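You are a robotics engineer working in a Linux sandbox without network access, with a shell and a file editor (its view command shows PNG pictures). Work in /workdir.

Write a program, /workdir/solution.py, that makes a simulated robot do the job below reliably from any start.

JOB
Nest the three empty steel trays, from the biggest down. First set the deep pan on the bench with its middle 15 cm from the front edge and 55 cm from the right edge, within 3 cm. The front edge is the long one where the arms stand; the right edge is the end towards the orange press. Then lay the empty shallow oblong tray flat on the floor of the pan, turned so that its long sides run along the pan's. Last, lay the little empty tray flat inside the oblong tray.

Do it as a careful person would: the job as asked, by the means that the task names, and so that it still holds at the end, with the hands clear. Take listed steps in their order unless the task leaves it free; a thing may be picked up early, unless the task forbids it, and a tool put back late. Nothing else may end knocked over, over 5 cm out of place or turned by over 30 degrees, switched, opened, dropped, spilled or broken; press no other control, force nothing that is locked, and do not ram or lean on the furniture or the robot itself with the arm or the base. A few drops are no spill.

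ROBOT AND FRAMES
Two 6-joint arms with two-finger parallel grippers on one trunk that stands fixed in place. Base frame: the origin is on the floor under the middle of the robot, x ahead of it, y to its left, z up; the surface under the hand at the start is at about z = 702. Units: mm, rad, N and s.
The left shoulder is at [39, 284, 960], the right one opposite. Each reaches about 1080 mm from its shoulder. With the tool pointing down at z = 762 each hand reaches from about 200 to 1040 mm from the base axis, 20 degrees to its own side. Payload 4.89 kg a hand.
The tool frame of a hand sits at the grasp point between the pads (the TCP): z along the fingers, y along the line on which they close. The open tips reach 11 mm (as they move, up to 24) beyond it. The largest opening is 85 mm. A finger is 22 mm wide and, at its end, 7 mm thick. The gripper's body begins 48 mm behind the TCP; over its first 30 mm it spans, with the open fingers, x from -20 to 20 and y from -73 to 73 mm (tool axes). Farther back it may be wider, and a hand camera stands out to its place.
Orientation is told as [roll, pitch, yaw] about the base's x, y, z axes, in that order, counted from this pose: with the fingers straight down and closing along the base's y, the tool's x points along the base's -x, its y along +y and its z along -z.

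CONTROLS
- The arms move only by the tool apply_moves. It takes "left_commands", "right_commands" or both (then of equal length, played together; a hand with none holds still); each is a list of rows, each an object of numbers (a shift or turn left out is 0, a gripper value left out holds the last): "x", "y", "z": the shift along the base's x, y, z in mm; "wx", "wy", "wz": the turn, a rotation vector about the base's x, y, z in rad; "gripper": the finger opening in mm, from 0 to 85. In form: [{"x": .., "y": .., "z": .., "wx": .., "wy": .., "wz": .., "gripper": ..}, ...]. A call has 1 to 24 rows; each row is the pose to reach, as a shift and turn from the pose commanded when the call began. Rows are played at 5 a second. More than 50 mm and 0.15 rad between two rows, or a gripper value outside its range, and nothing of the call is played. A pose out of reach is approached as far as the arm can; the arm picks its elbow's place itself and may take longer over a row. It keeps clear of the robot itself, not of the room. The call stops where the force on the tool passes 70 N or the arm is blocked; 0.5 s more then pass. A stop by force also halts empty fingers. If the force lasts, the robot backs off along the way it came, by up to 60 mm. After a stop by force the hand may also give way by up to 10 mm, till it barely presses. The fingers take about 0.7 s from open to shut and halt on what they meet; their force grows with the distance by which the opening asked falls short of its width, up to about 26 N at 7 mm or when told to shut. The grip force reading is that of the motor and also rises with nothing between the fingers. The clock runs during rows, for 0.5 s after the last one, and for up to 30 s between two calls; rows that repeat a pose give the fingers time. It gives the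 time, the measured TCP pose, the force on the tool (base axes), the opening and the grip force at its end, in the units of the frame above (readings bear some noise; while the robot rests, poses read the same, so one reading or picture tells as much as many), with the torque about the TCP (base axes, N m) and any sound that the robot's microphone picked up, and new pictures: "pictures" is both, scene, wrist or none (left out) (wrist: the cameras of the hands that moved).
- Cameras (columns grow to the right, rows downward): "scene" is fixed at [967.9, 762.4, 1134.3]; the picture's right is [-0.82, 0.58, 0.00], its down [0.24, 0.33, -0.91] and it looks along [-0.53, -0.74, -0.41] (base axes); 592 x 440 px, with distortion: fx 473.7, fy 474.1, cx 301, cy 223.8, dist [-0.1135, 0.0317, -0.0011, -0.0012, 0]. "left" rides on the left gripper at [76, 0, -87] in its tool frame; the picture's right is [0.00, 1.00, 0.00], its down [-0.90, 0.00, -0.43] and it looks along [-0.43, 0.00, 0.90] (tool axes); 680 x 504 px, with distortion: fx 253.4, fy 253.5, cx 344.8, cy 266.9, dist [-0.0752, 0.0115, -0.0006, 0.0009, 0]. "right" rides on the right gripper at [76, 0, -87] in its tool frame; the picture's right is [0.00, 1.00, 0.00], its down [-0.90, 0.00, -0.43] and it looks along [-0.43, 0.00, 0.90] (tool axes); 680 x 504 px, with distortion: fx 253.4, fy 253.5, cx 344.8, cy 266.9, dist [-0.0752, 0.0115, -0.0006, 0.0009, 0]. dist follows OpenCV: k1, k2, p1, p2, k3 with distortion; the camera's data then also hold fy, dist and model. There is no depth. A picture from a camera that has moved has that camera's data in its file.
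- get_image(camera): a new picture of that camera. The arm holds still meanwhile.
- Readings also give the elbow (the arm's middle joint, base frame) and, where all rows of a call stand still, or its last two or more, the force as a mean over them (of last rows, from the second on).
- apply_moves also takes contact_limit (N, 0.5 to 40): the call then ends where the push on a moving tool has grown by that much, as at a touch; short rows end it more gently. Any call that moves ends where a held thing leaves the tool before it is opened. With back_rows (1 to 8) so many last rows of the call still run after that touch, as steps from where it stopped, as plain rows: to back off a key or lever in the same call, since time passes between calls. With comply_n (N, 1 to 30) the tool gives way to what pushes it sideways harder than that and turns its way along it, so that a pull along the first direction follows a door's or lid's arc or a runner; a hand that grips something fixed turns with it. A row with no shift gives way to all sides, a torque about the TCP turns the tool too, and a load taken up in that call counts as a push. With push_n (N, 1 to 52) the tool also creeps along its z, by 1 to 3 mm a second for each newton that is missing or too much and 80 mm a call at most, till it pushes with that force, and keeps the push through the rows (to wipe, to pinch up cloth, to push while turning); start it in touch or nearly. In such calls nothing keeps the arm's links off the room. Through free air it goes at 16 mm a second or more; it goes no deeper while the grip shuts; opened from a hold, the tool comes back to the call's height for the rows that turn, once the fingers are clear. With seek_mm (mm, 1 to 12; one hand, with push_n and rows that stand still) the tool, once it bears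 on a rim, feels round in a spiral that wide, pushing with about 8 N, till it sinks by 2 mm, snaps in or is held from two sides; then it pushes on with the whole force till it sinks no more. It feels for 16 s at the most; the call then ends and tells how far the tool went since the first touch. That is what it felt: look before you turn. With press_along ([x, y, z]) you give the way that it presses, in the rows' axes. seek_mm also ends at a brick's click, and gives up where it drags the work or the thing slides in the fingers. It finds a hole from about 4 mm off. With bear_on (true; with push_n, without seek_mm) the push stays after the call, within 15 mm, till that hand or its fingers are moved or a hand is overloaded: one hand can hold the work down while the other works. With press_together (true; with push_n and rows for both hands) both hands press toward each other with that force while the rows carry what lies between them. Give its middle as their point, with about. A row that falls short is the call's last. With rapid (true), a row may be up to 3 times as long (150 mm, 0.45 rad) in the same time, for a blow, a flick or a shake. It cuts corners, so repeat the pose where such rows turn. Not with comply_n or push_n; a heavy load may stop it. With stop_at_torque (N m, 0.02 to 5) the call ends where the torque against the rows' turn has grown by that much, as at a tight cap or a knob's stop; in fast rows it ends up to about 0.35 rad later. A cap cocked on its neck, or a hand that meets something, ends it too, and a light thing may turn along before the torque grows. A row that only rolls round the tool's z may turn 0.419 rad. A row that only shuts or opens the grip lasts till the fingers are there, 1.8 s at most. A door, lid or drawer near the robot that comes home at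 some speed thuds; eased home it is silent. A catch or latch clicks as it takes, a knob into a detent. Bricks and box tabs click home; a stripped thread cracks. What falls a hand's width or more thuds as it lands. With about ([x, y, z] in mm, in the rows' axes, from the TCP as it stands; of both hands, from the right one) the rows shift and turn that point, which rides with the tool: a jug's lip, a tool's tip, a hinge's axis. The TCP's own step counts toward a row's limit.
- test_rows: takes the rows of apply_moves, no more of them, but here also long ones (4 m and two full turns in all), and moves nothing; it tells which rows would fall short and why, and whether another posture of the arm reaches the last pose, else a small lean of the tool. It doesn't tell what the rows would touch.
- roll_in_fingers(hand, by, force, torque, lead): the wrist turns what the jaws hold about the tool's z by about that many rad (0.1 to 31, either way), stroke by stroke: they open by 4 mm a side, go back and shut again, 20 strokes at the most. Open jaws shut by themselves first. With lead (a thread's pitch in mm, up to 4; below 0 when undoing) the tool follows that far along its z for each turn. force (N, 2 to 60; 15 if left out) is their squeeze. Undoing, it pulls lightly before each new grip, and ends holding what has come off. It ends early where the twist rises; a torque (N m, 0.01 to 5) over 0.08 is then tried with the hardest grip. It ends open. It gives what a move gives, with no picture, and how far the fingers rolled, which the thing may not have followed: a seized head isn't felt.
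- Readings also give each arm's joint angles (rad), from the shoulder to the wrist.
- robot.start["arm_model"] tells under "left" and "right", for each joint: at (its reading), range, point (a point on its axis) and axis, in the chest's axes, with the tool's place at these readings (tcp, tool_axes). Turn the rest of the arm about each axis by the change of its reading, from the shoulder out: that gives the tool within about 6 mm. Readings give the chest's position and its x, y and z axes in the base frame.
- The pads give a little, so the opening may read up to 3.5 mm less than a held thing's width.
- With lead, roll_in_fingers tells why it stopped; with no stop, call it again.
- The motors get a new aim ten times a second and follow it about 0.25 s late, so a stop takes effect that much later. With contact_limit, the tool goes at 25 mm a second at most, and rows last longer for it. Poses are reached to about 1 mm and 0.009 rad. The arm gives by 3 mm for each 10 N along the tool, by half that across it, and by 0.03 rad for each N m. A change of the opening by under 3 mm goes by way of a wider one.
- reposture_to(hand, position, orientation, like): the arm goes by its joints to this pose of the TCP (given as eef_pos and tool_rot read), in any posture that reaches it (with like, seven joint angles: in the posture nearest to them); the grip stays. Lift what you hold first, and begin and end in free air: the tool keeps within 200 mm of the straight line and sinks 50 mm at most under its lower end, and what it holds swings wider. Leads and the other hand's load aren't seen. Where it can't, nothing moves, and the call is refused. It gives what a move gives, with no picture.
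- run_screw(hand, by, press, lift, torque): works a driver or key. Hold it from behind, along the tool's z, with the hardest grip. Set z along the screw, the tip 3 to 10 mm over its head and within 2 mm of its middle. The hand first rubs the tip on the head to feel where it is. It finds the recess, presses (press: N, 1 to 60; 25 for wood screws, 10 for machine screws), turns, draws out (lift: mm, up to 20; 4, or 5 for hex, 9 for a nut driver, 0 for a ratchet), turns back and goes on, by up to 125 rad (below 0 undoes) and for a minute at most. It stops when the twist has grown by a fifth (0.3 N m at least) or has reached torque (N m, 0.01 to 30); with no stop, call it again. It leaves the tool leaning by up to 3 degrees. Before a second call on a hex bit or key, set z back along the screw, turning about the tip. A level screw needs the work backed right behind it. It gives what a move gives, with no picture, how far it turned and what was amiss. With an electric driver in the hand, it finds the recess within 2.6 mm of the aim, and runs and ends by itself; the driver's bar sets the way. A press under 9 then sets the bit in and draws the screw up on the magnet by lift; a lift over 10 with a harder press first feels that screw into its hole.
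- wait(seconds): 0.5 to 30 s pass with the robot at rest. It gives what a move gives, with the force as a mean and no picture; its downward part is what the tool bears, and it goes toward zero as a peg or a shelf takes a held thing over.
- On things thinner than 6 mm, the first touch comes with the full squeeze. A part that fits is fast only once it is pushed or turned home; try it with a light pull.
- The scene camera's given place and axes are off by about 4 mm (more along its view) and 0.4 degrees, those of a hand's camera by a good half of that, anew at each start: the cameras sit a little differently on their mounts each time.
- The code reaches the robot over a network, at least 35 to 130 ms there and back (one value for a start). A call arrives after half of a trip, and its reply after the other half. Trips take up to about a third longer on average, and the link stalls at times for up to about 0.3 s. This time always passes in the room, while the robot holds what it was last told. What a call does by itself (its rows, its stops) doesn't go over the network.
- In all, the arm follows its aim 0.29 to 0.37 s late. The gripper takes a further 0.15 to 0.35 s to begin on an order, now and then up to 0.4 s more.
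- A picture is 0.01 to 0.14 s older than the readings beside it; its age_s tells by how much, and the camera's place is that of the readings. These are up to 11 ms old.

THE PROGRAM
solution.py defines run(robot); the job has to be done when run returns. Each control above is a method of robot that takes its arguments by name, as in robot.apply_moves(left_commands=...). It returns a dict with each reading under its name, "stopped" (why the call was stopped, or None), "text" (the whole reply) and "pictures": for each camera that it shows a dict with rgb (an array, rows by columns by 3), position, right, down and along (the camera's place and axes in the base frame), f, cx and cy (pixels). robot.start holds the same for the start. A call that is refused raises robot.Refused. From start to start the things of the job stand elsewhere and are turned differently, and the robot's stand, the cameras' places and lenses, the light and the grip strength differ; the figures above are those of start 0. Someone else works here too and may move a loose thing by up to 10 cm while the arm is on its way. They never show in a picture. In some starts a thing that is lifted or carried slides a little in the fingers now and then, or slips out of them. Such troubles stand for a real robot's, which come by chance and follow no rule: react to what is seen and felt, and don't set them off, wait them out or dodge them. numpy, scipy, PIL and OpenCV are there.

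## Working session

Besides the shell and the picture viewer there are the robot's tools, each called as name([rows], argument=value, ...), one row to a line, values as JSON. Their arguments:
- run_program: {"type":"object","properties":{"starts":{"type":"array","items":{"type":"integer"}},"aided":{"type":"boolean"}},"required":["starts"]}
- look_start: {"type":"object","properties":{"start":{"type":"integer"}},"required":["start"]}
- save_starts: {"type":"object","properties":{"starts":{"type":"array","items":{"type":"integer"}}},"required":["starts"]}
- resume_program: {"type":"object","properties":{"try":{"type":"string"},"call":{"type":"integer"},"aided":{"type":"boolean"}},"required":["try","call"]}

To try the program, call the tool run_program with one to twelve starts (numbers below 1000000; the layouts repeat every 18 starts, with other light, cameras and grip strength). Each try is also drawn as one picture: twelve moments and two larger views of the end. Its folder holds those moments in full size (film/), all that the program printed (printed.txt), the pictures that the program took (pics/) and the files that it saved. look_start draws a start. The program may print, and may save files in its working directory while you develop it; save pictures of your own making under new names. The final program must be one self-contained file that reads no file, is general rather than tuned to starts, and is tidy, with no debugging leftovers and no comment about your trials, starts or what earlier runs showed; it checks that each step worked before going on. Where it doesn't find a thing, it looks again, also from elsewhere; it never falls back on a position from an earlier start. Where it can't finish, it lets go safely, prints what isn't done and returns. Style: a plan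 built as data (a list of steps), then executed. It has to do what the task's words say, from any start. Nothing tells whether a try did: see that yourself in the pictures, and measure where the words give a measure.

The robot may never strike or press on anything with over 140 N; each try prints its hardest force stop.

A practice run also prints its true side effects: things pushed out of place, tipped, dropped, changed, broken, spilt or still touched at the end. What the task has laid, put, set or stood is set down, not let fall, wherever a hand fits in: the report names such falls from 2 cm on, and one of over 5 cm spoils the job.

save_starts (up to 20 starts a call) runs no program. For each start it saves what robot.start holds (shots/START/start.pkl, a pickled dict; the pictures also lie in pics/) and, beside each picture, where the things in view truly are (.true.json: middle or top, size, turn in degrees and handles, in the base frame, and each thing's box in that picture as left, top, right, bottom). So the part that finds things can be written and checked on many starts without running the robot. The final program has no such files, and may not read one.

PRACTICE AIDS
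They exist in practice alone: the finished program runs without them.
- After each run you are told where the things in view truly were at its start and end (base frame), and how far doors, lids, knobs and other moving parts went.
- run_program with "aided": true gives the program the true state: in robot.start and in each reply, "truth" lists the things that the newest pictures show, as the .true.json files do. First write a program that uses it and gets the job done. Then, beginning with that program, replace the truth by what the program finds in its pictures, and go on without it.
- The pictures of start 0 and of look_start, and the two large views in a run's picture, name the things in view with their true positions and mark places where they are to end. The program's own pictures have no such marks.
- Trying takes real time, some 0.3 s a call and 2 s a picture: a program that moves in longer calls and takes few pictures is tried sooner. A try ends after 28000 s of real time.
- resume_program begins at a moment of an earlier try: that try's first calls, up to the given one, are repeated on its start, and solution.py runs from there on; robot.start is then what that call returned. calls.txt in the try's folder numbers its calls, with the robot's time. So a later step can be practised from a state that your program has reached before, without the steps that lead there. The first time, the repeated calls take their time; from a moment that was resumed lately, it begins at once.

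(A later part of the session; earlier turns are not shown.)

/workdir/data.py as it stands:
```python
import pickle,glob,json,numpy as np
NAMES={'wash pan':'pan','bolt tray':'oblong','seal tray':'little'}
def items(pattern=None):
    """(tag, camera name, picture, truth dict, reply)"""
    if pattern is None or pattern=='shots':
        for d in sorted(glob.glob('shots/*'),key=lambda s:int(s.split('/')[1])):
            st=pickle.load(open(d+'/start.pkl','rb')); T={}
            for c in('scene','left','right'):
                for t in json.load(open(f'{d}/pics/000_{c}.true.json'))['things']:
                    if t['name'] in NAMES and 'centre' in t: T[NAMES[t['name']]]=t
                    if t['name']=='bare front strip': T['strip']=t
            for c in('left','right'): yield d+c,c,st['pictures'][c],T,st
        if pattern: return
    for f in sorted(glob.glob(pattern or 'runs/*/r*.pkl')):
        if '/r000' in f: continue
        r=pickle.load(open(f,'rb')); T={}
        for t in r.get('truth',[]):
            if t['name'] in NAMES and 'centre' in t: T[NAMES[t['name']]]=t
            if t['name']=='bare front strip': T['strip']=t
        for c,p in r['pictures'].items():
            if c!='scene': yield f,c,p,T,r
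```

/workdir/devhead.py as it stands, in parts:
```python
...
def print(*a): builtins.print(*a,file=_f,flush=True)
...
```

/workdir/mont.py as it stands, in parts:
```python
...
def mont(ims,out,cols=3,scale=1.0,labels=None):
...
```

View /workdir/z.png

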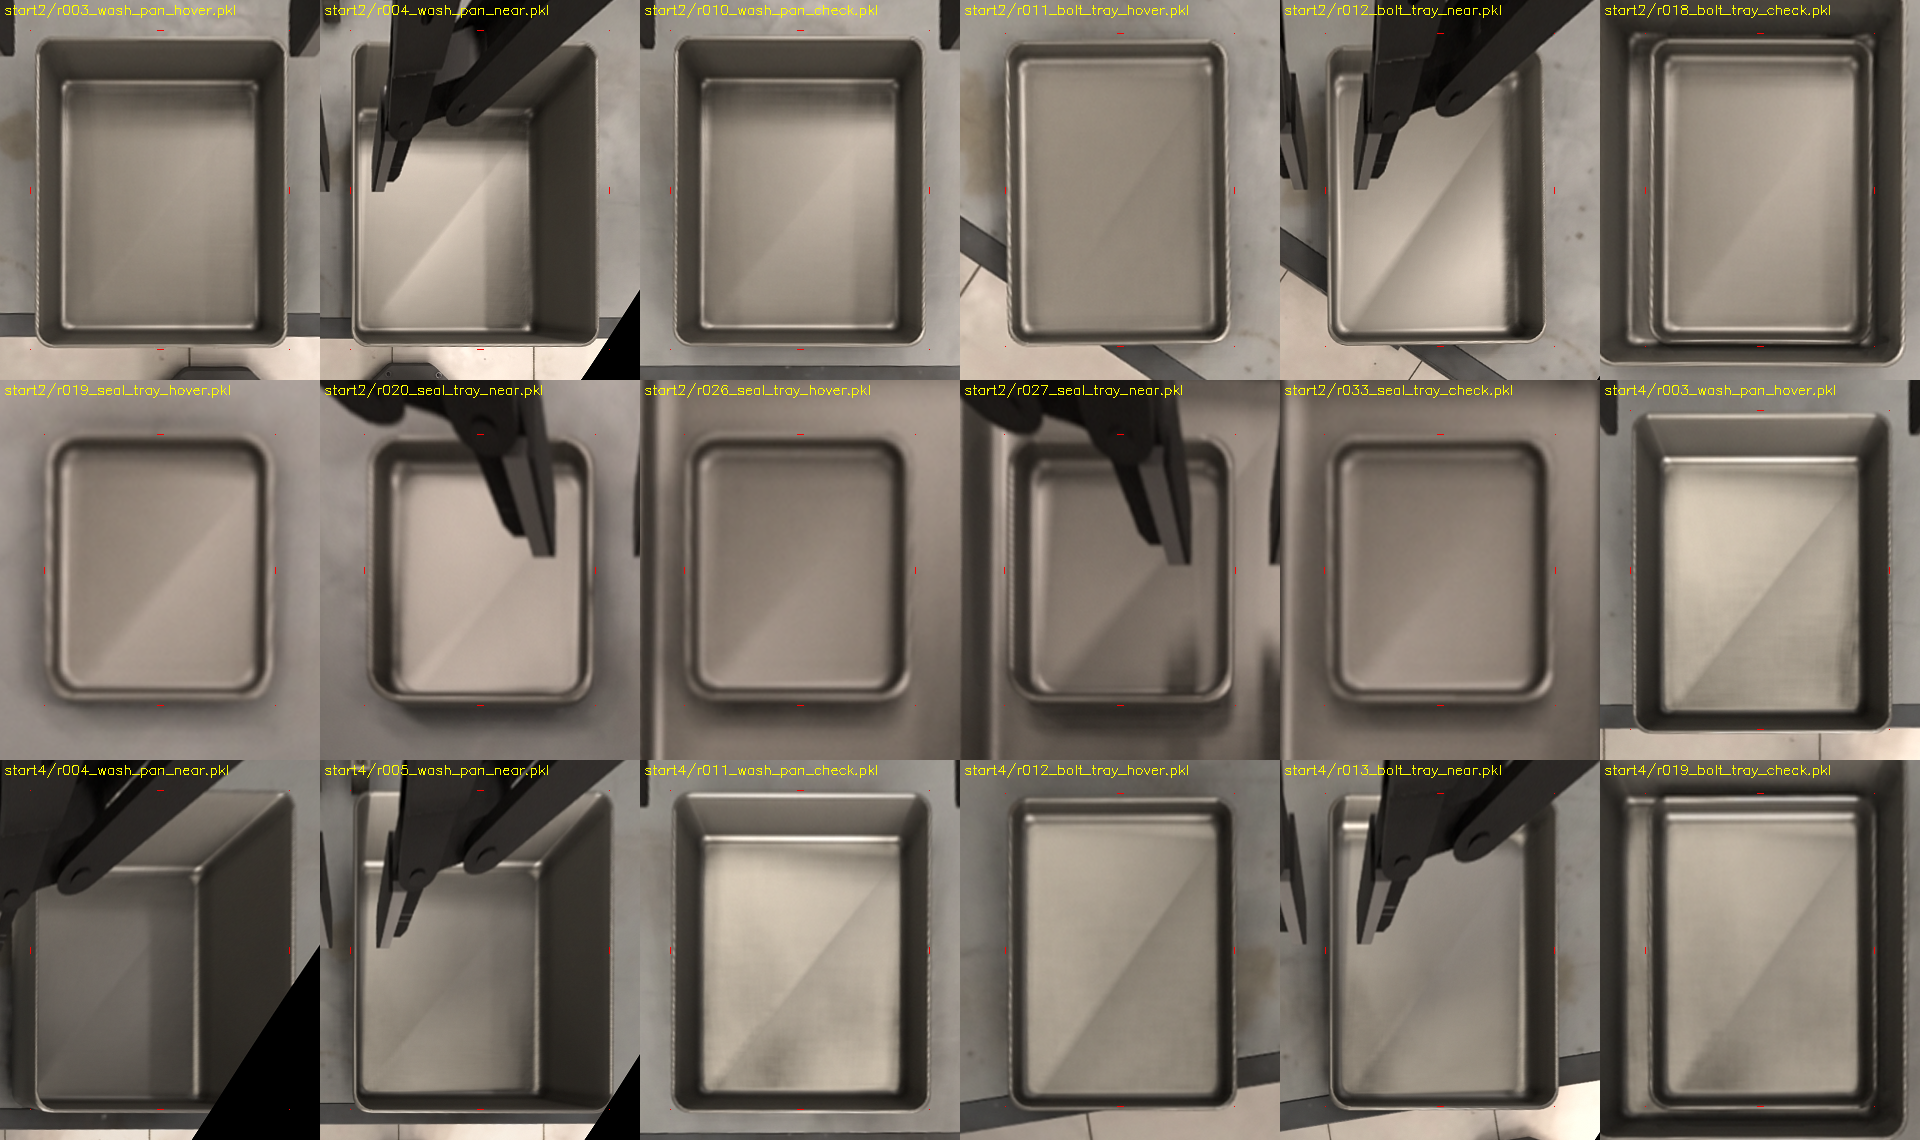

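```bash
cd /workdir; mkdir -p src; cat > src/a_head.py <<'E'
"""Nest three steel trays: the deep pan at its place on the bench, the oblong tray in the pan,
the little tray in the oblong one.

The trays are found in the hand cameras' pictures by fitting their bright rims, and are carried
by pinching the middle of a long wall. Lengths are in mm, angles in rad, places in the base frame.
A tray's pose is [x, y, z, roll, pitch, yaw] of the middle of its rim, with x along its long sides.
"""
from collections import namedtuple

import cv2
import numpy as np
from scipy.spatial.transform import Rotation

# ---------------------------------------------------------------- the things and the plan

BENCH_Z = 702.0
BORDER = 25.0           # width of the dark band round the bench top
FLOOR = 4.0             # thickness of a tray's floor
CORNER = 10.0           # radius of a rim's corners

# half: half length and half width of the rim's middle line; bite: how deep the fingers take a wall
Tray = namedtuple("Tray", "name half height bite")
PAN = Tray("deep pan", (102.0, 82.0), 50.0, 24.0)
OBLONG = Tray("oblong tray", (90.0, 65.0), 20.0, 14.0)
LITTLE = Tray("little tray", (47.5, 40.0), 14.0, 8.5)
TRAYS = (PAN, OBLONG, LITTLE)

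E
cat > src/b_vision.py <<'E'
# ---------------------------------------------------------------- geometry

TOOL_DOWN = np.diag([-1.0, 1.0, -1.0])      # the tool's axes at roll = pitch = yaw = 0


def axes(angles):
    """Rotation matrices for [roll, pitch, yaw]."""
    return Rotation.from_euler("xyz", angles).as_matrix()


def half_turn(angle):
    """The angle brought into -90..90 degrees; a tray looks the same after half a turn."""
    return (angle + np.pi / 2) % np.pi - np.pi / 2


def flat_pose(tray, xy, yaw, base=BENCH_Z):
    return np.array([xy[0], xy[1], base + tray.height, 0.0, 0.0, yaw])


def tilt(pose):
    return float(np.arccos(np.clip(axes(pose[3:])[2, 2], -1, 1)))


def corners(tray, pose):
    """The eight outer corners of a tray."""
    a, b = np.add(tray.half, 2.0)
    box = [(x, y, z) for z in (0, -tray.height) for x, y in ((a, b), (-a, b), (-a, -b), (a, -b))]
    return pose[:3] + np.array(box) @ axes(pose[3:]).T


def outside_by(tray, pose, points):
    """How far points lie outside a tray's rim, seen along its normal; below 0 inside."""
    local = (np.atleast_2d(points) - pose[:3]) @ axes(pose[3:])
    return (np.abs(local[:, :2]) - tray.half).max(axis=1)


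def rim_points(tray, count=20):
    """Points on the four straight parts of a rim, side by side, and their outward normals."""
    along = np.linspace(-1, 1, count)
    points, normals = np.zeros((2, 4, count, 3))
    for side, (axis, sign) in enumerate(((0, 1), (0, -1), (1, 1), (1, -1))):
        points[side, :, axis] = sign * tray.half[axis]
        points[side, :, 1 - axis] = along * (tray.half[1 - axis] - CORNER)
        normals[side, :, axis] = sign
    return points.reshape(-1, 3), normals.reshape(-1, 3)


# ---------------------------------------------------------------- seeing

class View:
    """A hand camera's picture, with a mask of the pixels that the gripper leaves free."""

    def __init__(self, picture, tool_pos, tool_axes, opening):
        self.picture = picture
        self.pos = np.array(picture["position"], float)
        self.axes = np.array([picture[k] for k in ("right", "down", "along")], float)
        grey = cv2.cvtColor(np.ascontiguousarray(picture["rgb"]), cv2.COLOR_RGB2GRAY)
        self.light = np.log(cv2.GaussianBlur(grey.astype(np.float32), (0, 0), 0.7) + 12.0)
        self.free = np.zeros(grey.shape, np.float32)
        self.free[4:-4, 4:-4] = 1.0
        for part in gripper_parts(opening):
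            self.hide(tool_pos + part @ tool_axes.T)

    def project(self, points):
        p = self.picture
        q = (points - self.pos) @ self.axes.T
        depth = np.maximum(q[..., 2], 1.0)
        x, y = np.clip(q[..., 0] / depth, -4, 4), np.clip(q[..., 1] / depth, -4, 4)
        k1, k2, p1, p2, k3 = p.get("dist", (0,) * 5)
        r = x * x + y * y
        gain = 1 + r * (k1 + r * (k2 + r * k3))
        u = (x * gain + 2 * p1 * x * y + p2 * (r + 2 * x * x)) * p["f"] + p["cx"]
        v = (y * gain + 2 * p2 * x * y + p1 * (r + 2 * y * y)) * p.get("fy", p["f"]) + p["cy"]
        return np.stack([u, v], -1).astype(np.float32)

    def hide(self, points):
        """Mask what lies behind the convex body with these corners."""
        share = np.linspace(0, 1, 7)[:, None, None, None]
        edges = (points[:, None] * share + points[None] * (1 - share)).reshape(-1, 3)
        hull = cv2.convexHull(np.round(self.project(edges)).astype(np.int32))
        cv2.fillConvexPoly(self.free, hull, 0.0)
        cv2.polylines(self.free, [hull], True, 0.0, 7)

    def without(self, tray, pose):
        """This view with the pixels of a tray masked."""
        other = copy.copy(self)
        other.free = self.free.copy()
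        other.hide(corners(tray, pose))
        return other

    def sample(self, points):
        """Log brightness at a grid of points, and whether each is in free view."""
        pixels = self.project(points)
        return (cv2.remap(self.light, pixels, None, cv2.INTER_LINEAR, borderMode=cv2.BORDER_REPLICATE),
                cv2.remap(self.free, pixels, None, cv2.INTER_NEAREST))


def gripper_parts(opening):
    """Convex bodies in the tool frame that cover the fingers and their links."""
    inner = opening / 2
    tip = 24.0 - 13.0 * (opening / 85.0) ** 2

    def body(sign, *slabs):
        return np.array([(x * half, sign * y, z) for half, ys, z in slabs for x in (-1, 1) for y in ys])

    for sign in (-1, 1):
        yield body(sign, (11, (inner, inner + 8), tip), (11, (inner, inner + 14), tip - 38))
        yield body(sign, (14, (inner - 1, inner + 30), tip - 42), (20, (0, 44 + 0.3 * opening), -75))
    yield body(1, (32, (-42, 42), -50), (32, (-42, 42), -75))


def rim_response(on, inside, outside, inner_wall_seen):
    """How much a spot looks like a rim: brighter than the wall under it and than what lies beyond."""
    def contrast(beside):
        step = on - beside
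        return np.maximum(step / (np.abs(step) + 0.12), -0.3)

    share = 0.35 + 0.3 * inner_wall_seen
    return share * contrast(inside) + (1 - share) * contrast(outside)


def rim_sides(views, tray, poses, slack=0.0):
    """For each pose and side: the mean rim response and the share in view. slack blurs it (mm)."""
    points, normals = rim_points(tray)
    turn = axes(poses[:, 3:]).transpose(0, 2, 1)
    points, normals = poses[:, None, :3] + points @ turn, normals @ turn
    total = seen = 0.0
    for view in views:
        ray = points - view.pos
        reach = np.maximum(2.6 + slack, 2.0 * np.linalg.norm(ray, axis=2) / view.picture["f"])
        step = normals * reach[..., None]
        on, free = view.sample(points)
        response = rim_response(on, view.sample(points - step)[0], view.sample(points + step)[0],
                                (ray * normals).sum(axis=2) > 0)
        total = total + (response * free).reshape(len(poses), 4, -1).mean(axis=2)
        seen = seen + free.reshape(len(poses), 4, -1).mean(axis=2)
    return total / np.maximum(seen, 1e-6), seen / len(views)


def rim_score(views, tray, poses, slack=0.0):
    """Mean rim response of each pose; parts out of view count as a weak response."""
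    response, seen = rim_sides(views, tray, poses, slack)
    return (response * seen + 0.2 * (1 - seen)).mean(axis=1)


def refine(views, tray, pose, spread, rounds=12, count=250):
    """Climb to the best pose nearby (cross-entropy search); spread is the doubt in each part of it."""
    rng = np.random.default_rng(0)
    spread = np.array(spread, float)
    loose = spread > 0
    mean, cov = np.zeros(loose.sum()), np.eye(loose.sum())
    best = mean
    for _ in range(rounds):
        trials = np.vstack([best, mean, rng.multivariate_normal(mean, cov, count)])
        poses = np.tile(pose, (len(trials), 1))
        poses[:, loose] += trials * spread[loose]
        scores = rim_score(views, tray, poses)
        order = np.argsort(0.002 * (trials ** 2).sum(axis=1) - scores)
        elite = trials[order[:count // 12]]
        best = elite[0]
        cov = 0.7 * (elite - elite.mean(axis=0)).T @ (elite - elite.mean(axis=0)) / len(elite) + 0.3 * cov
        mean = elite.mean(axis=0)
    return poses[order[0]], float(scores[order[0]])


def sweep(view, tray, centre, radius, lean=np.eye(3), yaws=np.radians(np.arange(-90, 90, 3)), keep=4):
    """The likeliest poses of a rim in the plane through centre with the axes lean, within radius."""
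    cell = 2.0
    n = int((radius + np.hypot(*tray.half)) / cell) + 3
    ticks = np.arange(-n, n + 1, dtype=np.float32) * cell
    light, free = view.sample(centre + ticks[:, None, None] * lean[:, 0] + ticks[None, :, None] * lean[:, 1])
    near = np.hypot(ticks[:, None], ticks[None]) <= radius
    best, best_yaw = np.full(light.shape, -1.0, np.float32), np.zeros(light.shape, np.float32)
    found = []
    for yaw in yaws:
        frame = lean @ axes([0, 0, yaw])
        warp = cv2.getRotationMatrix2D((n, n), -np.degrees(yaw), 1.0)
        turned = [cv2.warpAffine(m, warp, light.shape, borderMode=cv2.BORDER_REPLICATE) for m in (light, free)]
        camera = (view.pos - centre) @ frame
        sides = []
        for axis in (0, 1):
            on, seen = (m.T.copy() for m in turned) if axis else turned
            length = int(2 * (tray.half[1 - axis] - CORNER) / cell) | 1
            for sign in (1, -1):
                inner_wall_seen = (sign * (ticks - camera[axis]) > 0).astype(np.float32)[:, None]
                response = rim_response(on, np.roll(on, 2 * sign, 0), np.roll(on, -2 * sign, 0), inner_wall_seen)
                line = cv2.blur(response * seen + 0.12 * (1 - seen), (length, 1))
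                line = np.roll(cv2.dilate(line, np.ones((3, 1))), -sign * round(tray.half[axis] / cell), 0)
                sides.append(line.T if axis else line)
        score = (sum(sides) + np.minimum.reduce(sides)) * near
        for _ in range(2):
            i, j = np.unravel_index(score.argmax(), score.shape)
            place = centre + frame[:, 0] * ticks[i] + frame[:, 1] * ticks[j]
            found.append((float(score[i, j]), np.r_[place, Rotation.from_matrix(frame).as_euler("xyz")]))
            score[max(i - 3, 0):i + 4, max(j - 3, 0):j + 4] = 0
    return distinct(found, keep)


def distinct(scored, keep):
    """The best (score, pose) pairs that differ from each other."""
    kept = []
    for score, pose in sorted(scored, key=lambda item: -item[0]):
        if all(np.linalg.norm(pose[:3] - other[:3]) > 6 or abs(half_turn(pose[5] - other[5])) > 0.15
               or np.abs(pose[3:5] - other[3:5]).max() > 0.15 for _, other in kept):
            kept.append((score, pose))
        if len(kept) == keep:
            break
    return kept


def clutter(views, tray, pose):
    """Share of the middle of a tray's floor that shows strong edges; an empty tray has none."""
    u, v = np.meshgrid(*(np.arange(-0.6 * h, 0.6 * h, 3.0) for h in tray.half))
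    floor = pose[:3] + np.dstack([u, v, np.full(u.shape, FLOOR - tray.height)]) @ axes(pose[3:]).T
    edges = seen = 0.0
    for view in views:
        light, free = view.sample(floor)
        edges += ((np.hypot(*np.gradient(light)) > 0.1) * free).sum()
        seen += free.sum()
    return edges / max(seen, 1.0)


E
sed -i 's/^from collections import namedtuple/import copy\nfrom collections import namedtuple/' src/a_head.py
cat > vis.py <<'E'
exec(open('src/a_head.py').read()+open('src/b_vision.py').read())
from data import *; from mont import mont
TR={'pan':PAN,'oblong':OBLONG,'little':LITTLE}
def mkview(c,p,r): return View(p,np.array(r[c+'_eef_pos']),axes(r[c+'_tool_rot'])@TOOL_DOWN,r[c+'_grip_width'])
def tpose(n,t): return np.array([*t['centre'][:2],t['foot_top_z'][1],0,0,half_turn(np.radians(t['yaw']))])
def draw(v,items,im=None):
    im=v.picture['rgb'].copy() if im is None else im
    for tray,pose,col in items:
        P=pose[:3]+rim_points(tray,8)[0]@axes(pose[3:]).T
        for u in v.project(P): cv2.circle(im,tuple(int(round(float(a))) for a in u),1,col,-1)
    return im
E
cat > t2.py <<'E'
from vis import *
ims=[]
for tag,c,p,T,r in list(items('runs/003_start2/r00[347]*.pkl')):
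    v=mkview(c,p,r); im=p['rgb'].copy(); im[...,0]=np.where(v.free>0,im[...,0],np.minimum(255,im[...,0].astype(int)+70)); ims.append(im)
mont(ims,'z.png',3,0.8)
# rim size calibration
import time
res={n:[] for n in TR}
for tag,c,p,T,r in items('runs/003*/r*.pkl'):
    if not any(k in tag for k in('hover','near','check')): continue
    v=mkview(c,p,r)
    for n,tray in TR.items():
        if n not in T or T[n]['tilt']: continue
        q=tpose(n,T[n])
        if np.linalg.norm(q[:2]-v.pos[:2])>130 or rim_sides([v],tray,q[None])[1].min()<0.3: continue
        best=[]
        q1,s=refine([v],tray,q,[2,2,0,0,0,.02],6,100)
        offs=np.arange(-4,4.1,.25); o=[]
        S=np.array([rim_sides([v],tray._replace(half=np.add(tray.half,d)),q1[None])[0][0] for d in offs])
        k=offs[S.argmax(0)]
        res[n].append([(k[0]+k[1])/2,(k[2]+k[3])/2,v.pos[2]-q[2],s,*(q1-q)[[0,1]]])
np.set_printoptions(precision=2,suppress=True)
for n in res:
    a=np.array(res[n]); 
    for m in(a[:,2]<170,a[:,2]>=170): print(n,m.sum(),np.median(a[m],0),a[m].std(0),a[m,3].min())
E
time python3 t2.py
```

```text
numpy/_core/fromnumeric.py:3860: RuntimeWarning: Mean of empty slice.
  return _methods._mean(a, axis=axis, dtype=dtype,
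numpy/_core/_methods.py:136: RuntimeWarning: invalid value encountered in divide
  ret = um.true_divide(
numpy/_core/_methods.py:222: RuntimeWarning: Degrees of freedom <= 0 for slice
  ret = _var(a, axis=axis, dtype=dtype, out=out, ddof=ddof,
numpy/_core/_methods.py:180: RuntimeWarning: invalid value encountered in divide
  arrmean = um.true_divide(arrmean, div, out=arrmean,
numpy/_core/_methods.py:211: RuntimeWarning: invalid value encountered in divide
  ret = um.true_divide(
Traceback (most recent call last):
  File "/workdir/t2.py", line 25, in <module>
    for m in(a[:,2]<170,a[:,2]>=170): print(n,m.sum(),np.median(a[m],0),a[m].std(0),a[m,3].min())
                                                                                    ~~~~~~~~~~^^
ValueError: zero-size array to reduction operation minimum which has no identity

real	0m1.970s
user	0m1.768s
sys	0m0.208s
```

View /workdir/z.png

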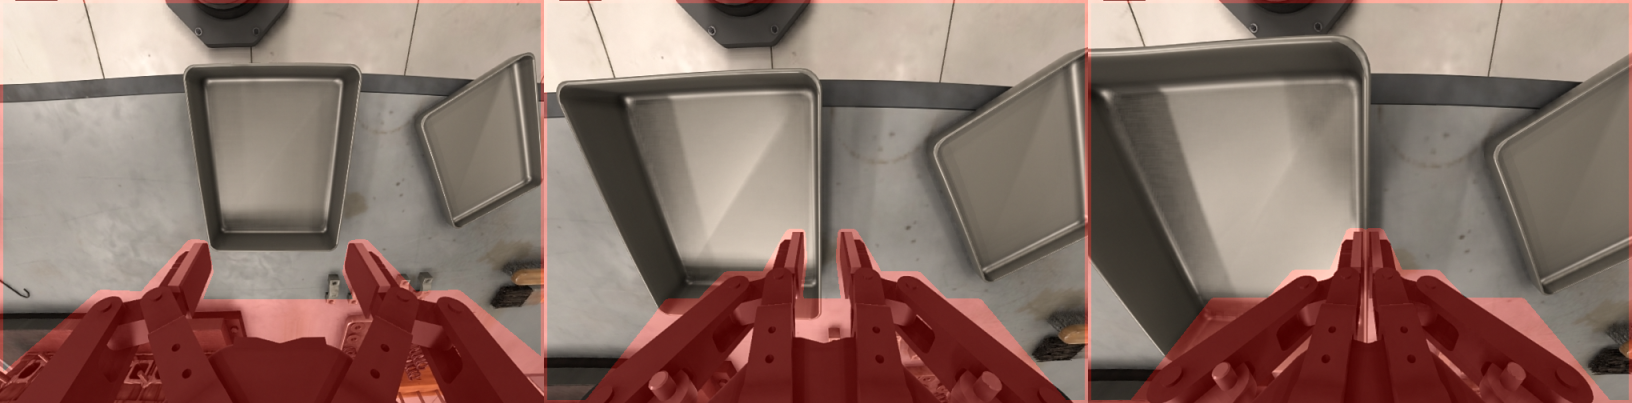

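```bash
cd /workdir; python3 - <<'E'
s=open('src/b_vision.py').read()
s=s.replace("""(20, (0, 44 + 0.3 * opening), -75))""","""(20, (4 + 0.1 * opening, 48 + 0.2 * opening), -75))""")
s=s.replace("""body(1, (32, (-42, 42), -50), (32, (-42, 42), -75))""","""body(1, (16, (-30, 30), -48), (32, (-42, 42), -75))""")
open('src/b_vision.py','w').write(s)
E
sed -i 's/for m in(a\[:,2\]<170,a\[:,2\]>=170): print/for m in(a[:,2]<170,a[:,2]>=170):\n      if m.any(): print/' t2.py; time python3 t2.py
```

```text
pan 18 [  0.75   1.12 223.65   0.53  -0.18  -0.15] [0.85 0.79 4.96 0.08 1.15 1.45] 0.350801338586316
oblong 1 [ -0.25   1.88 130.2    0.54   1.25  -0.99] [0. 0. 0. 0. 0. 0.] 0.5421961696026847
oblong 14 [  0.     0.56 245.85   0.66   0.35  -0.03] [0.75 0.53 4.41 0.06 1.78 1.34] 0.5188860864937305
little 9 [  0.88   0.88 251.     0.53  -0.55   0.6 ] [1.16 0.16 3.06 0.06 1.64 1.3 ] 0.3783193676939117
real	0m1.672s
user	0m1.785s
sys	0m0.092s
```

View /workdir/z.png

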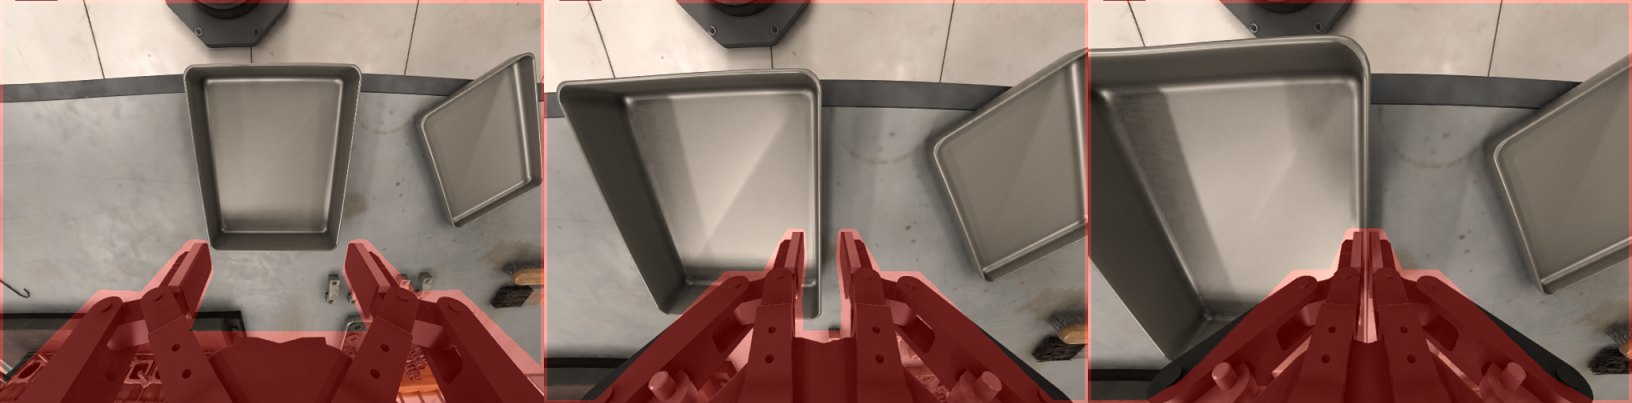

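save_starts(starts=[18,19,20,21,22,23,24,25,26,27,28,29,30,31,32,33,34,35])

```text
shots/18: start.pkl, pics/000_scene.true.json, pics/000_right.true.json, pics/000_left.true.json
shots/19: start.pkl, pics/000_scene.true.json, pics/000_right.true.json, pics/000_left.true.json
shots/20: start.pkl, pics/000_scene.true.json, pics/000_right.true.json, pics/000_left.true.json
shots/21: start.pkl, pics/000_scene.true.json, pics/000_right.true.json, pics/000_left.true.json
shots/22: start.pkl, pics/000_scene.true.json, pics/000_right.true.json, pics/000_left.true.json
shots/23: start.pkl, pics/000_scene.true.json, pics/000_right.true.json, pics/000_left.true.json
shots/24: start.pkl, pics/000_scene.true.json, pics/000_right.true.json, pics/000_left.true.json
shots/25: start.pkl, pics/000_scene.true.json, pics/000_right.true.json, pics/000_left.true.json
shots/26: start.pkl, pics/000_scene.true.json, pics/000_right.true.json, pics/000_left.true.json
shots/27: start.pkl, pics/000_scene.true.json, pics/000_right.true.json, pics/000_left.true.json
shots/28: start.pkl, pics/000_scene.true.json, pics/000_right.true.json, pics/000_left.true.json
shots/29: start.pkl, pics/000_scene.true.json, pics/000_right.true.json, pics/000_left.true.json
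shots/30: start.pkl, pics/000_scene.true.json, pics/000_right.true.json, pics/000_left.true.json
shots/31: start.pkl, pics/000_scene.true.json, pics/000_right.true.json, pics/000_left.true.json
shots/32: start.pkl, pics/000_scene.true.json, pics/000_right.true.json, pics/000_left.true.json
shots/33: start.pkl, pics/000_scene.true.json, pics/000_right.true.json, pics/000_left.true.json
shots/34: start.pkl, pics/000_scene.true.json, pics/000_right.true.json, pics/000_left.true.json
shots/35: start.pkl, pics/000_scene.true.json, pics/000_right.true.json, pics/000_left.true.json
```

```bash
cd /workdir; sed -i 's/48 + 0.2 \* opening/60 + 0.1 * opening/' src/b_vision.py
sed -i 's/(102.0, 82.0)/(103.0, 83.0)/; s/(90.0, 65.0)/(90.5, 65.5)/; s/(47.5, 40.0)/(48.0, 40.5)/' src/a_head.py
sed -i '/best, best_yaw = /d' src/b_vision.py
cat > t3.py <<'E'
from vis import *
import time,sys
np.set_printoptions(precision=2,suppress=True)
G={n:[] for n in TR};Bd={n:[] for n in TR}; ts=[]
for tag,c,p,T,r in items('shots'):
    v=mkview(c,p,r)
    for n,tray in TR.items():
        if n not in T: continue
        q=tpose(n,T[n]); vis=rim_sides([v],tray,q[None])[1][0]
        t0=time.time()
        cands=sweep(v,tray,np.array([v.pos[0]+100,v.pos[1],q[2]]),380,keep=6)
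        out=[refine([v],tray,pp,[2,2,1.5,0,0,.02],8,120) for s,pp in cands]
        ts.append(time.time()-t0)
        ok=False
        for pp,s in out:
            e=np.linalg.norm(pp[:2]-q[:2]); a=abs(np.degrees(half_turn(pp[5]-q[5])))
            sd,sv=rim_sides([v],tray,pp[None]); cl=clutter([v],tray,pp)
            row=(round(s,2),tag,round(e,1),round(a,1),sd[0].round(2),sv[0].round(1),round(float(cl),2))
            if e<5 and a<3:
                if not ok and vis.mean()>0.8: G[n].append(row)
                ok=True
            elif e>5 or a>5: Bd[n].append(row)
        if not ok and vis.mean()>0.8: print('MISS',tag,n,vis)
print(np.mean(ts))
for n in TR:
    print(n,len(G[n]),'max err',max(g[2] for g in G[n]),max(g[3] for g in G[n]),'clutter',max(g[6] for g in G[n]))
    for g in sorted(G[n],key=lambda g:g[0])[:4]: print('  good',*g)
    for g in sorted(Bd[n],key=lambda g:-g[0])[:5]: print('  bad ',*g)
E
time python3 t3.py
```

```text
MISS shots/10right pan [1. 1. 1. 1.]
MISS shots/15left oblong [1. 1. 1. 1.]
MISS shots/15left little [1. 1. 1. 1.]
MISS shots/15right pan [1. 1. 1. 1.]
MISS shots/16left pan [1. 1. 1. 1.]
MISS shots/17left oblong [1. 1. 1. 1.]
MISS shots/18right little [1. 1. 1. 1.]
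MISS shots/19right little [1. 1. 1. 1.]
MISS shots/23right little [1. 1. 1. 1.]
MISS shots/24left oblong [1. 1. 1. 1.]
MISS shots/25left oblong [1. 1. 1. 1.]
MISS shots/28left little [1. 1. 1. 1.]
MISS shots/32left pan [1. 1. 1. 1.]
MISS shots/32left oblong [1. 1. 1. 1.]
MISS shots/33right little [1. 1. 1. 1.]
MISS shots/34right little [1. 1. 1. 1.]
MISS shots/35right pan [1.  0.8 0.7 1. ]
1.1427147101472925
pan 31 max err 4.7 1.4 clutter 0.06
  good 0.32 shots/15left 3.9 0.2 [0.2  0.36 0.4  0.5 ] [1.  1.  1.  0.4] 0.0
  good 0.39 shots/11left 2.1 0.2 [0.41 0.46 0.41 0.44] [0.7 1.  1.  0.7] 0.0
  good 0.39 shots/17left 4.7 1.4 [0.45 0.57 0.21 0.35] [1. 1. 1. 1.] 0.0
  good 0.4 shots/24left 4.4 0.2 [0.44 0.37 0.49 0.37] [0.8 1.  1.  1. ] 0.0
  bad  0.52 shots/17left 5.2 0.0 [0.51 0.61 0.52 0.45] [1. 1. 1. 1.] 0.0
  bad  0.52 shots/35right 8.0 0.1 [0.38 0.78 0.36 0.7 ] [1.  0.8 0.8 1. ] 0.09
  bad  0.52 shots/35right 8.1 0.1 [0.38 0.78 0.36 0.7 ] [1.  0.8 0.8 1. ] 0.09
  bad  0.51 shots/32left 5.4 0.2 [0.57 0.69 0.37 0.41] [1. 1. 1. 1.] 0.01
  bad  0.5 shots/30left 32.5 0.1 [0.59 0.5  0.59 0.33] [1. 1. 1. 1.] 0.0
oblong 28 max err 4.8 0.5 clutter 0.0
  good 0.34 shots/9left 1.4 0.5 [0.27 0.08 0.52 0.49] [1. 1. 1. 1.] 0.0
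  good 0.36 shots/28left 2.9 0.5 [0.29 0.35 0.32 0.54] [1.  1.  0.4 1. ] 0.0
  good 0.45 shots/7left 3.7 0.2 [0.34 0.66 0.45 0.35] [1. 1. 1. 1.] 0.0
  good 0.47 shots/10left 0.2 0.1 [0.38 0.54 0.43 0.66] [1.  1.  0.5 1. ] 0.0
  bad  0.59 shots/17left 6.8 0.1 [0.56 0.59 0.56 0.67] [1. 1. 1. 1.] 0.0
  bad  0.58 shots/24left 5.8 0.2 [0.38 0.69 0.67 0.59] [1. 1. 1. 1.] 0.0
  bad  0.58 shots/24left 5.9 0.3 [0.38 0.68 0.68 0.59] [1. 1. 1. 1.] 0.0
  bad  0.53 shots/9left 6.3 0.4 [0.49 0.61 0.54 0.5 ] [1. 1. 1. 1.] 0.0
  bad  0.53 shots/17left 6.1 0.9 [0.53 0.52 0.5  0.57] [1. 1. 1. 1.] 0.0
little 30 max err 4.9 1.1 clutter 0.03
  good 0.17 shots/10right 4.9 0.5 [0.22 0.27 0.   0.19] [1. 1. 1. 1.] 0.0
  good 0.32 shots/4right 3.9 0.4 [0.42 0.39 0.14 0.33] [1. 1. 1. 1.] 0.0
  good 0.36 shots/17right 4.6 0.6 [0.14 0.38 0.52 0.4 ] [1. 1. 1. 1.] 0.0
  good 0.39 shots/0right 4.3 0.1 [0.59 0.3  0.15 0.52] [1. 1. 1. 1.] 0.0
  bad  0.55 shots/11right 595.5 86.0 [0.64 0.4  0.47 0.71] [1. 1. 1. 1.] 0.71
  bad  0.55 shots/23right 6.6 0.3 [0.44 0.6  0.67 0.5 ] [1. 1. 1. 1.] 0.06
  bad  0.55 shots/23right 5.7 0.4 [0.45 0.58 0.67 0.51] [1. 1. 1. 1.] 0.05
  bad  0.54 shots/17right 10.5 1.1 [0.47 0.75 0.41 0.51] [1. 1. 1. 1.] 0.0
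  bad  0.53 shots/19right 6.2 0.3 [0.45 0.45 0.51 0.71] [1. 1. 1. 1.] 0.0
real	4m8.838s
user	4m27.478s
sys	0m11.514s
```

```bash
cd /workdir; cat > t4.py <<'E'
from vis import *
np.set_printoptions(precision=2,suppress=True)
want=[('shots/10right','pan'),('shots/15left','oblong'),('shots/16left','pan'),('shots/17left','oblong'),('shots/18right','little'),('shots/19right','little'),('shots/25left','oblong'),('shots/32left','oblong'),('shots/33right','little'),('shots/34right','little'),('shots/10right','little'),('shots/17right','little'),('shots/30left','pan'),('shots/9left','oblong'),('shots/4right','little')]
D={tag:(c,p,T,r) for tag,c,p,T,r in items('shots')}
ims=[]
for tag,n in want:
    c,p,T,r=D[tag]; v=mkview(c,p,r); tray=TR[n]; q=tpose(n,T[n])
    cands=sweep(v,tray,q[:3],60,keep=6)
    out=sorted([refine([v],tray,pp,[2,2,1.5,0,0,.02],8,120) for s,pp in cands],key=lambda a:-a[1])
    pp,s=out[0]; print(tag,n,round(s,2),(pp-q)[[0,1,2,5]],'2nd',round(out[1][1],2),(out[1][0]-q)[[0,1,2,5]])
    U=v.project(corners(tray,q)); m=(U.min(0)+U.max(0))/2; h=(U.max(0)-U.min(0)).max()/2+10; k=180/h
    im=cv2.warpAffine(p['rgb'],np.array([[k,0,180-k*m[0]],[0,k,180-k*m[1]]]),(360,360),flags=cv2.INTER_CUBIC)
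    for pose,col in((q,(0,255,0)),(pp,(255,0,0))):
        for u in v.project(pose[:3]+rim_points(tray,5)[0]@axes(pose[3:]).T): cv2.circle(im,tuple(int(a) for a in (u-m)*k+180),1,col,-1)
    ims.append(im)
mont(ims,'z.png',5,1,want)
E
python3 t4.py
```

```text
shots/10right pan 0.41 [ 1.93 -6.75  0.16  0.  ] 2nd 0.4 [ 1.5  -6.97  0.48 -0.  ]
shots/15left oblong 0.51 [ 0.77 -7.91 -2.36  0.02] 2nd 0.38 [-12.09 -12.16  -2.83   0.01]
shots/16left pan 0.48 [-5.15 -0.06  1.93  0.  ] 2nd 0.38 [-25.51  -0.06   2.03   0.  ]
shots/17left oblong 0.59 [-6.19 -2.84  0.59  0.  ] 2nd 0.59 [-6.17 -2.39 -0.15  0.  ]
shots/18right little 0.51 [-3.18  6.35  2.41 -0.  ] 2nd 0.5 [-3.    6.08  1.74 -0.  ]
shots/19right little 0.53 [ 6.27  0.03  0.57 -0.  ] 2nd 0.52 [6.33 0.47 0.75 0.01]
shots/25left oblong 0.44 [-1.69 -7.57 -0.36 -0.  ] 2nd 0.31 [-10.86  -5.76  -0.93  -0.01]
shots/32left oblong 0.52 [-5.08 -5.27 -1.9   0.  ] 2nd 0.41 [-9.21  1.95 -2.15 -0.  ]
shots/33right little 0.34 [-6.06  1.71  1.14  0.  ] 2nd 0.34 [-5.41 -0.09 -0.56 -0.  ]
shots/34right little 0.38 [-0.61 -9.54 -2.74 -0.  ] 2nd 0.37 [  0.06 -10.35  -4.1    0.01]
shots/10right little 0.23 [ 1.83  0.68  2.7  -0.01] 2nd 0.2 [-3.13  7.53 -0.81  1.54]
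shots/17right little 0.53 [-10.1   -2.61  -6.72  -0.02] 2nd 0.36 [ 1.67 -4.29  1.94 -0.01]
shots/30left pan 0.5 [-32.39  -0.7   -0.48   0.  ] 2nd 0.47 [-3.09 -0.52  2.38 -0.  ]
shots/9left oblong 0.53 [ 0.24 -6.24  1.44  0.01] 2nd 0.34 [-1.25  0.62  2.28  0.01]
shots/4right little 0.32 [ 4.58 -0.85 -2.21  0.  ] 2nd 0.32 [ 3.79  0.42 -0.19  0.01]
```

View /workdir/z.png

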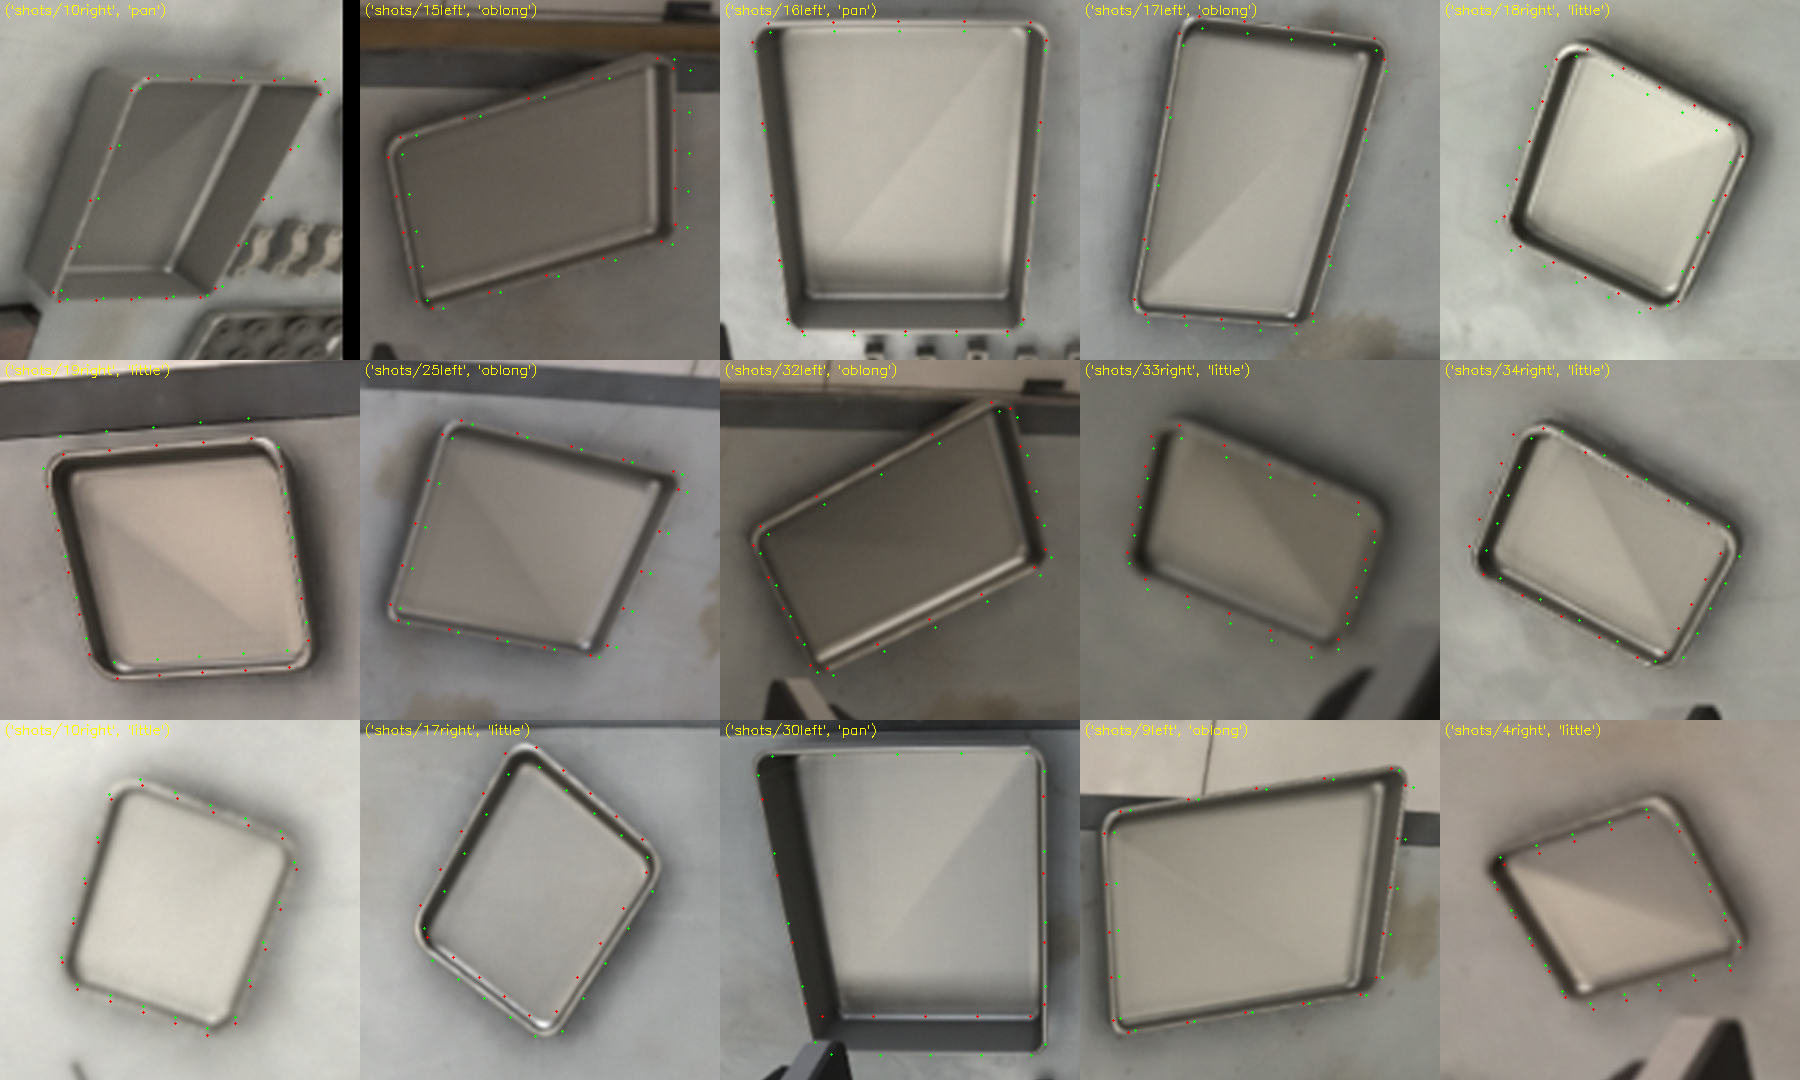

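```bash
cd /workdir; python3 - <<'E'
s=open('src/b_vision.py').read()
a=s.index('def rim_response'); b=s.index('def refine')
s=s[:a]+'''def contrast(step):
    """A step in log brightness, squashed so that faint and strong edges count nearly alike."""
    return np.maximum(step / (np.abs(step) + KNEE), -0.3)


def rim_response(on, inside, outside, inner_wall_seen):
    """How much a spot looks like a rim: brighter than the wall under it and than what lies beyond."""
    share = 0.35 + 0.3 * inner_wall_seen
    return share * contrast(on - inside) + (1 - share) * contrast(on - outside)


def rim_sides(views, tray, poses):
    """For each pose and side: how much it looks like a tray's side, and the share of it in view."""
    points, normals = rim_points(tray)
    turn = axes(poses[:, 3:]).transpose(0, 2, 1)
    points, normals = poses[:, None, :3] + points @ turn, normals @ turn
    depth = (tray.height - FLOOR) * turn[:, None, 2]
    total = seen = 0.0
    for view in views:
        ray = points - view.pos
        outward = (ray * normals).sum(axis=2)
        reach = np.maximum(2.6, REACH * np.linalg.norm(ray, axis=2) / view.picture["f"])
        step = normals * reach[..., None]
        on, free = view.sample(points)
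        response = rim_response(on, view.sample(points - step)[0], view.sample(points + step)[0], outward > 0)
        wall = view.sample(points - 2.0 * normals - 0.55 * depth)[0]
        floor, floor_free = view.sample(points - 3.0 * normals - step - depth)
        response += WW * (outward > 0) * floor_free * contrast(floor - wall)
        total = total + (response * free).reshape(len(poses), 4, -1).mean(axis=2)
        seen = seen + free.reshape(len(poses), 4, -1).mean(axis=2)
    return total / np.maximum(seen, 1e-6), seen / len(views)


def rim_score(views, tray, poses):
    """Mean response of each pose; parts out of view count as a weak response."""
    response, seen = rim_sides(views, tray, poses)
    return (response * seen + 0.3 * (1 - seen)).mean(axis=1)


'''+s[b:]
s=s.replace("TOOL_DOWN =","KNEE, REACH, WW = 0.08, 2.0, 0.35\nTOOL_DOWN =",1)
open('src/b_vision.py','w').write(s)
E
cat > t5.py <<'E'
# cache candidates
from vis import *
import sys,multiprocessing as mp
cv2.setNumThreads(1)
def job(it):
    tag,c,p,T,r=it; v=mkview(c,p,r); out=[]
    for n,tray in TR.items():
        if n not in T: continue
        q=tpose(n,T[n]); vis=rim_sides([v],tray,q[None])[1][0]
        if vis.mean()<0.8 or np.linalg.norm(q[:2]-v.pos[:2])>380: continue
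        cands=sweep(v,tray,np.array([v.pos[0]+100,v.pos[1],q[2]]),380,keep=12)
        out.append((tag,n,q,cands))
    return out
if __name__=='__main__':
    with mp.Pool(2) as P: R=sum(P.map(job,list(items('shots'))),[])
    pickle.dump(R,open('cands.pkl','wb'))
    for tag,n,q,c in R:
        k=[i for i,(s,pp) in enumerate(c) if np.linalg.norm(pp[:2]-q[:2])<11 and abs(half_turn(pp[5]-q[5]))<.08]
        if not k or k[0]>0: print(tag,n,k[:1],end='; ')
E
cat > t6.py <<'E'
import vis; from vis import *
import multiprocessing as mp
cv2.setNumThreads(1)
D={tag:(c,p,T,r) for tag,c,p,T,r in items('shots')}
R=pickle.load(open('cands.pkl','rb'))
def job(par):
    vis.KNEE,vis.REACH,vis.WW=par; M=[]
    for tag,n,q,cands in R:
        c,p,T,r=D[tag]; v=mkview(c,p,r); tray=TR[n]; g=b=0
        for s,pp in cands[:7]:
            if clutter([v],tray,pp)>0.2: continue
            pp,s=refine([v],tray,pp,[2,2,1.5,0,0,.02],5,60)
            if np.linalg.norm(pp[:2]-q[:2])<11 and abs(half_turn(pp[5]-q[5]))<.08: g=max(g,s)
            else: b=max(b,s)
        M.append((round(g-b,2),round(g,2),tag[6:],n))
    M.sort(); return par,np.mean([m[0] for m in M]).round(3),np.mean([m[1] for m in M]).round(2),M[:5]
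with mp.Pool(2) as P:
    for o in P.imap(job,[(.08,2,.35),(.04,2,.35),(.14,2,.35),(.08,2.6,.35),(.08,2,.7),(.08,2,0)]): print(*o)
E
export OMP_NUM_THREADS=1 OPENBLAS_NUM_THREADS=1; time python3 t5.py; time python3 t6.py
```

```text
shots/6right little [2]; shots/7left pan [1]; shots/8right little [1]; shots/10right little [2]; shots/11right little [2]; shots/14left pan [1]; shots/16right little [1]; shots/19right little [1]; shots/23right little [1]; shots/25right little [6]; shots/26right little [1]; shots/27right little [1]; shots/29left pan [1]; shots/30left pan [1]; (0.08, 2, 0.35) 0.31 0.75 [(-0.01, 0.65, '30left', 'pan'), (0.04, 0.47, '10right', 'little'), (0.05, 0.53, '33right', 'little'), (0.06, 0.7, '7left', 'pan'), (0.07, 0.54, '11left', 'pan')]
(0.04, 2, 0.35) 0.328 0.83 [(-0.03, 0.71, '30left', 'pan'), (0.04, 0.59, '11left', 'pan'), (0.05, 0.62, '33right', 'little'), (0.06, 0.65, '2right', 'little'), (0.06, 0.79, '7left', 'pan')]
(0.14, 2, 0.35) 0.282 0.65 [(-0.0, 0.57, '30left', 'pan'), (0.03, 0.39, '10right', 'little'), (0.05, 0.5, '24left', 'pan'), (0.05, 0.58, '32right', 'pan'), (0.06, 0.44, '33right', 'little')]
(0.08, 2.6, 0.35) 0.285 0.74 [(-0.07, 0.38, '10right', 'little'), (-0.03, 0.65, '30left', 'pan'), (0.03, 0.57, '24left', 'pan'), (0.03, 0.6, '2right', 'little'), (0.04, 0.54, '31right', 'pan')]
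(0.08, 2, 0.7) 0.41 0.93 [(0.01, 0.78, '30left', 'pan'), (0.06, 0.67, '33right', 'little'), (0.08, 0.6, '15left', 'pan'), (0.08, 0.72, '24left', 'pan'), (0.08, 0.8, '7right', 'little')]
(0.08, 2, 0) 0.184 0.56 [(-0.16, 0.25, '10right', 'little'), (-0.04, 0.52, '30left', 'pan'), (-0.01, 0.38, '15left', 'pan'), (0.0, 0.52, '18right', 'little'), (0.02, 0.44, '11left', 'pan')]
real	1m1.071s
user	1m46.558s
sys	0m0.903s

real	0m24.038s
user	0m44.806s
sys	0m0.500s
```

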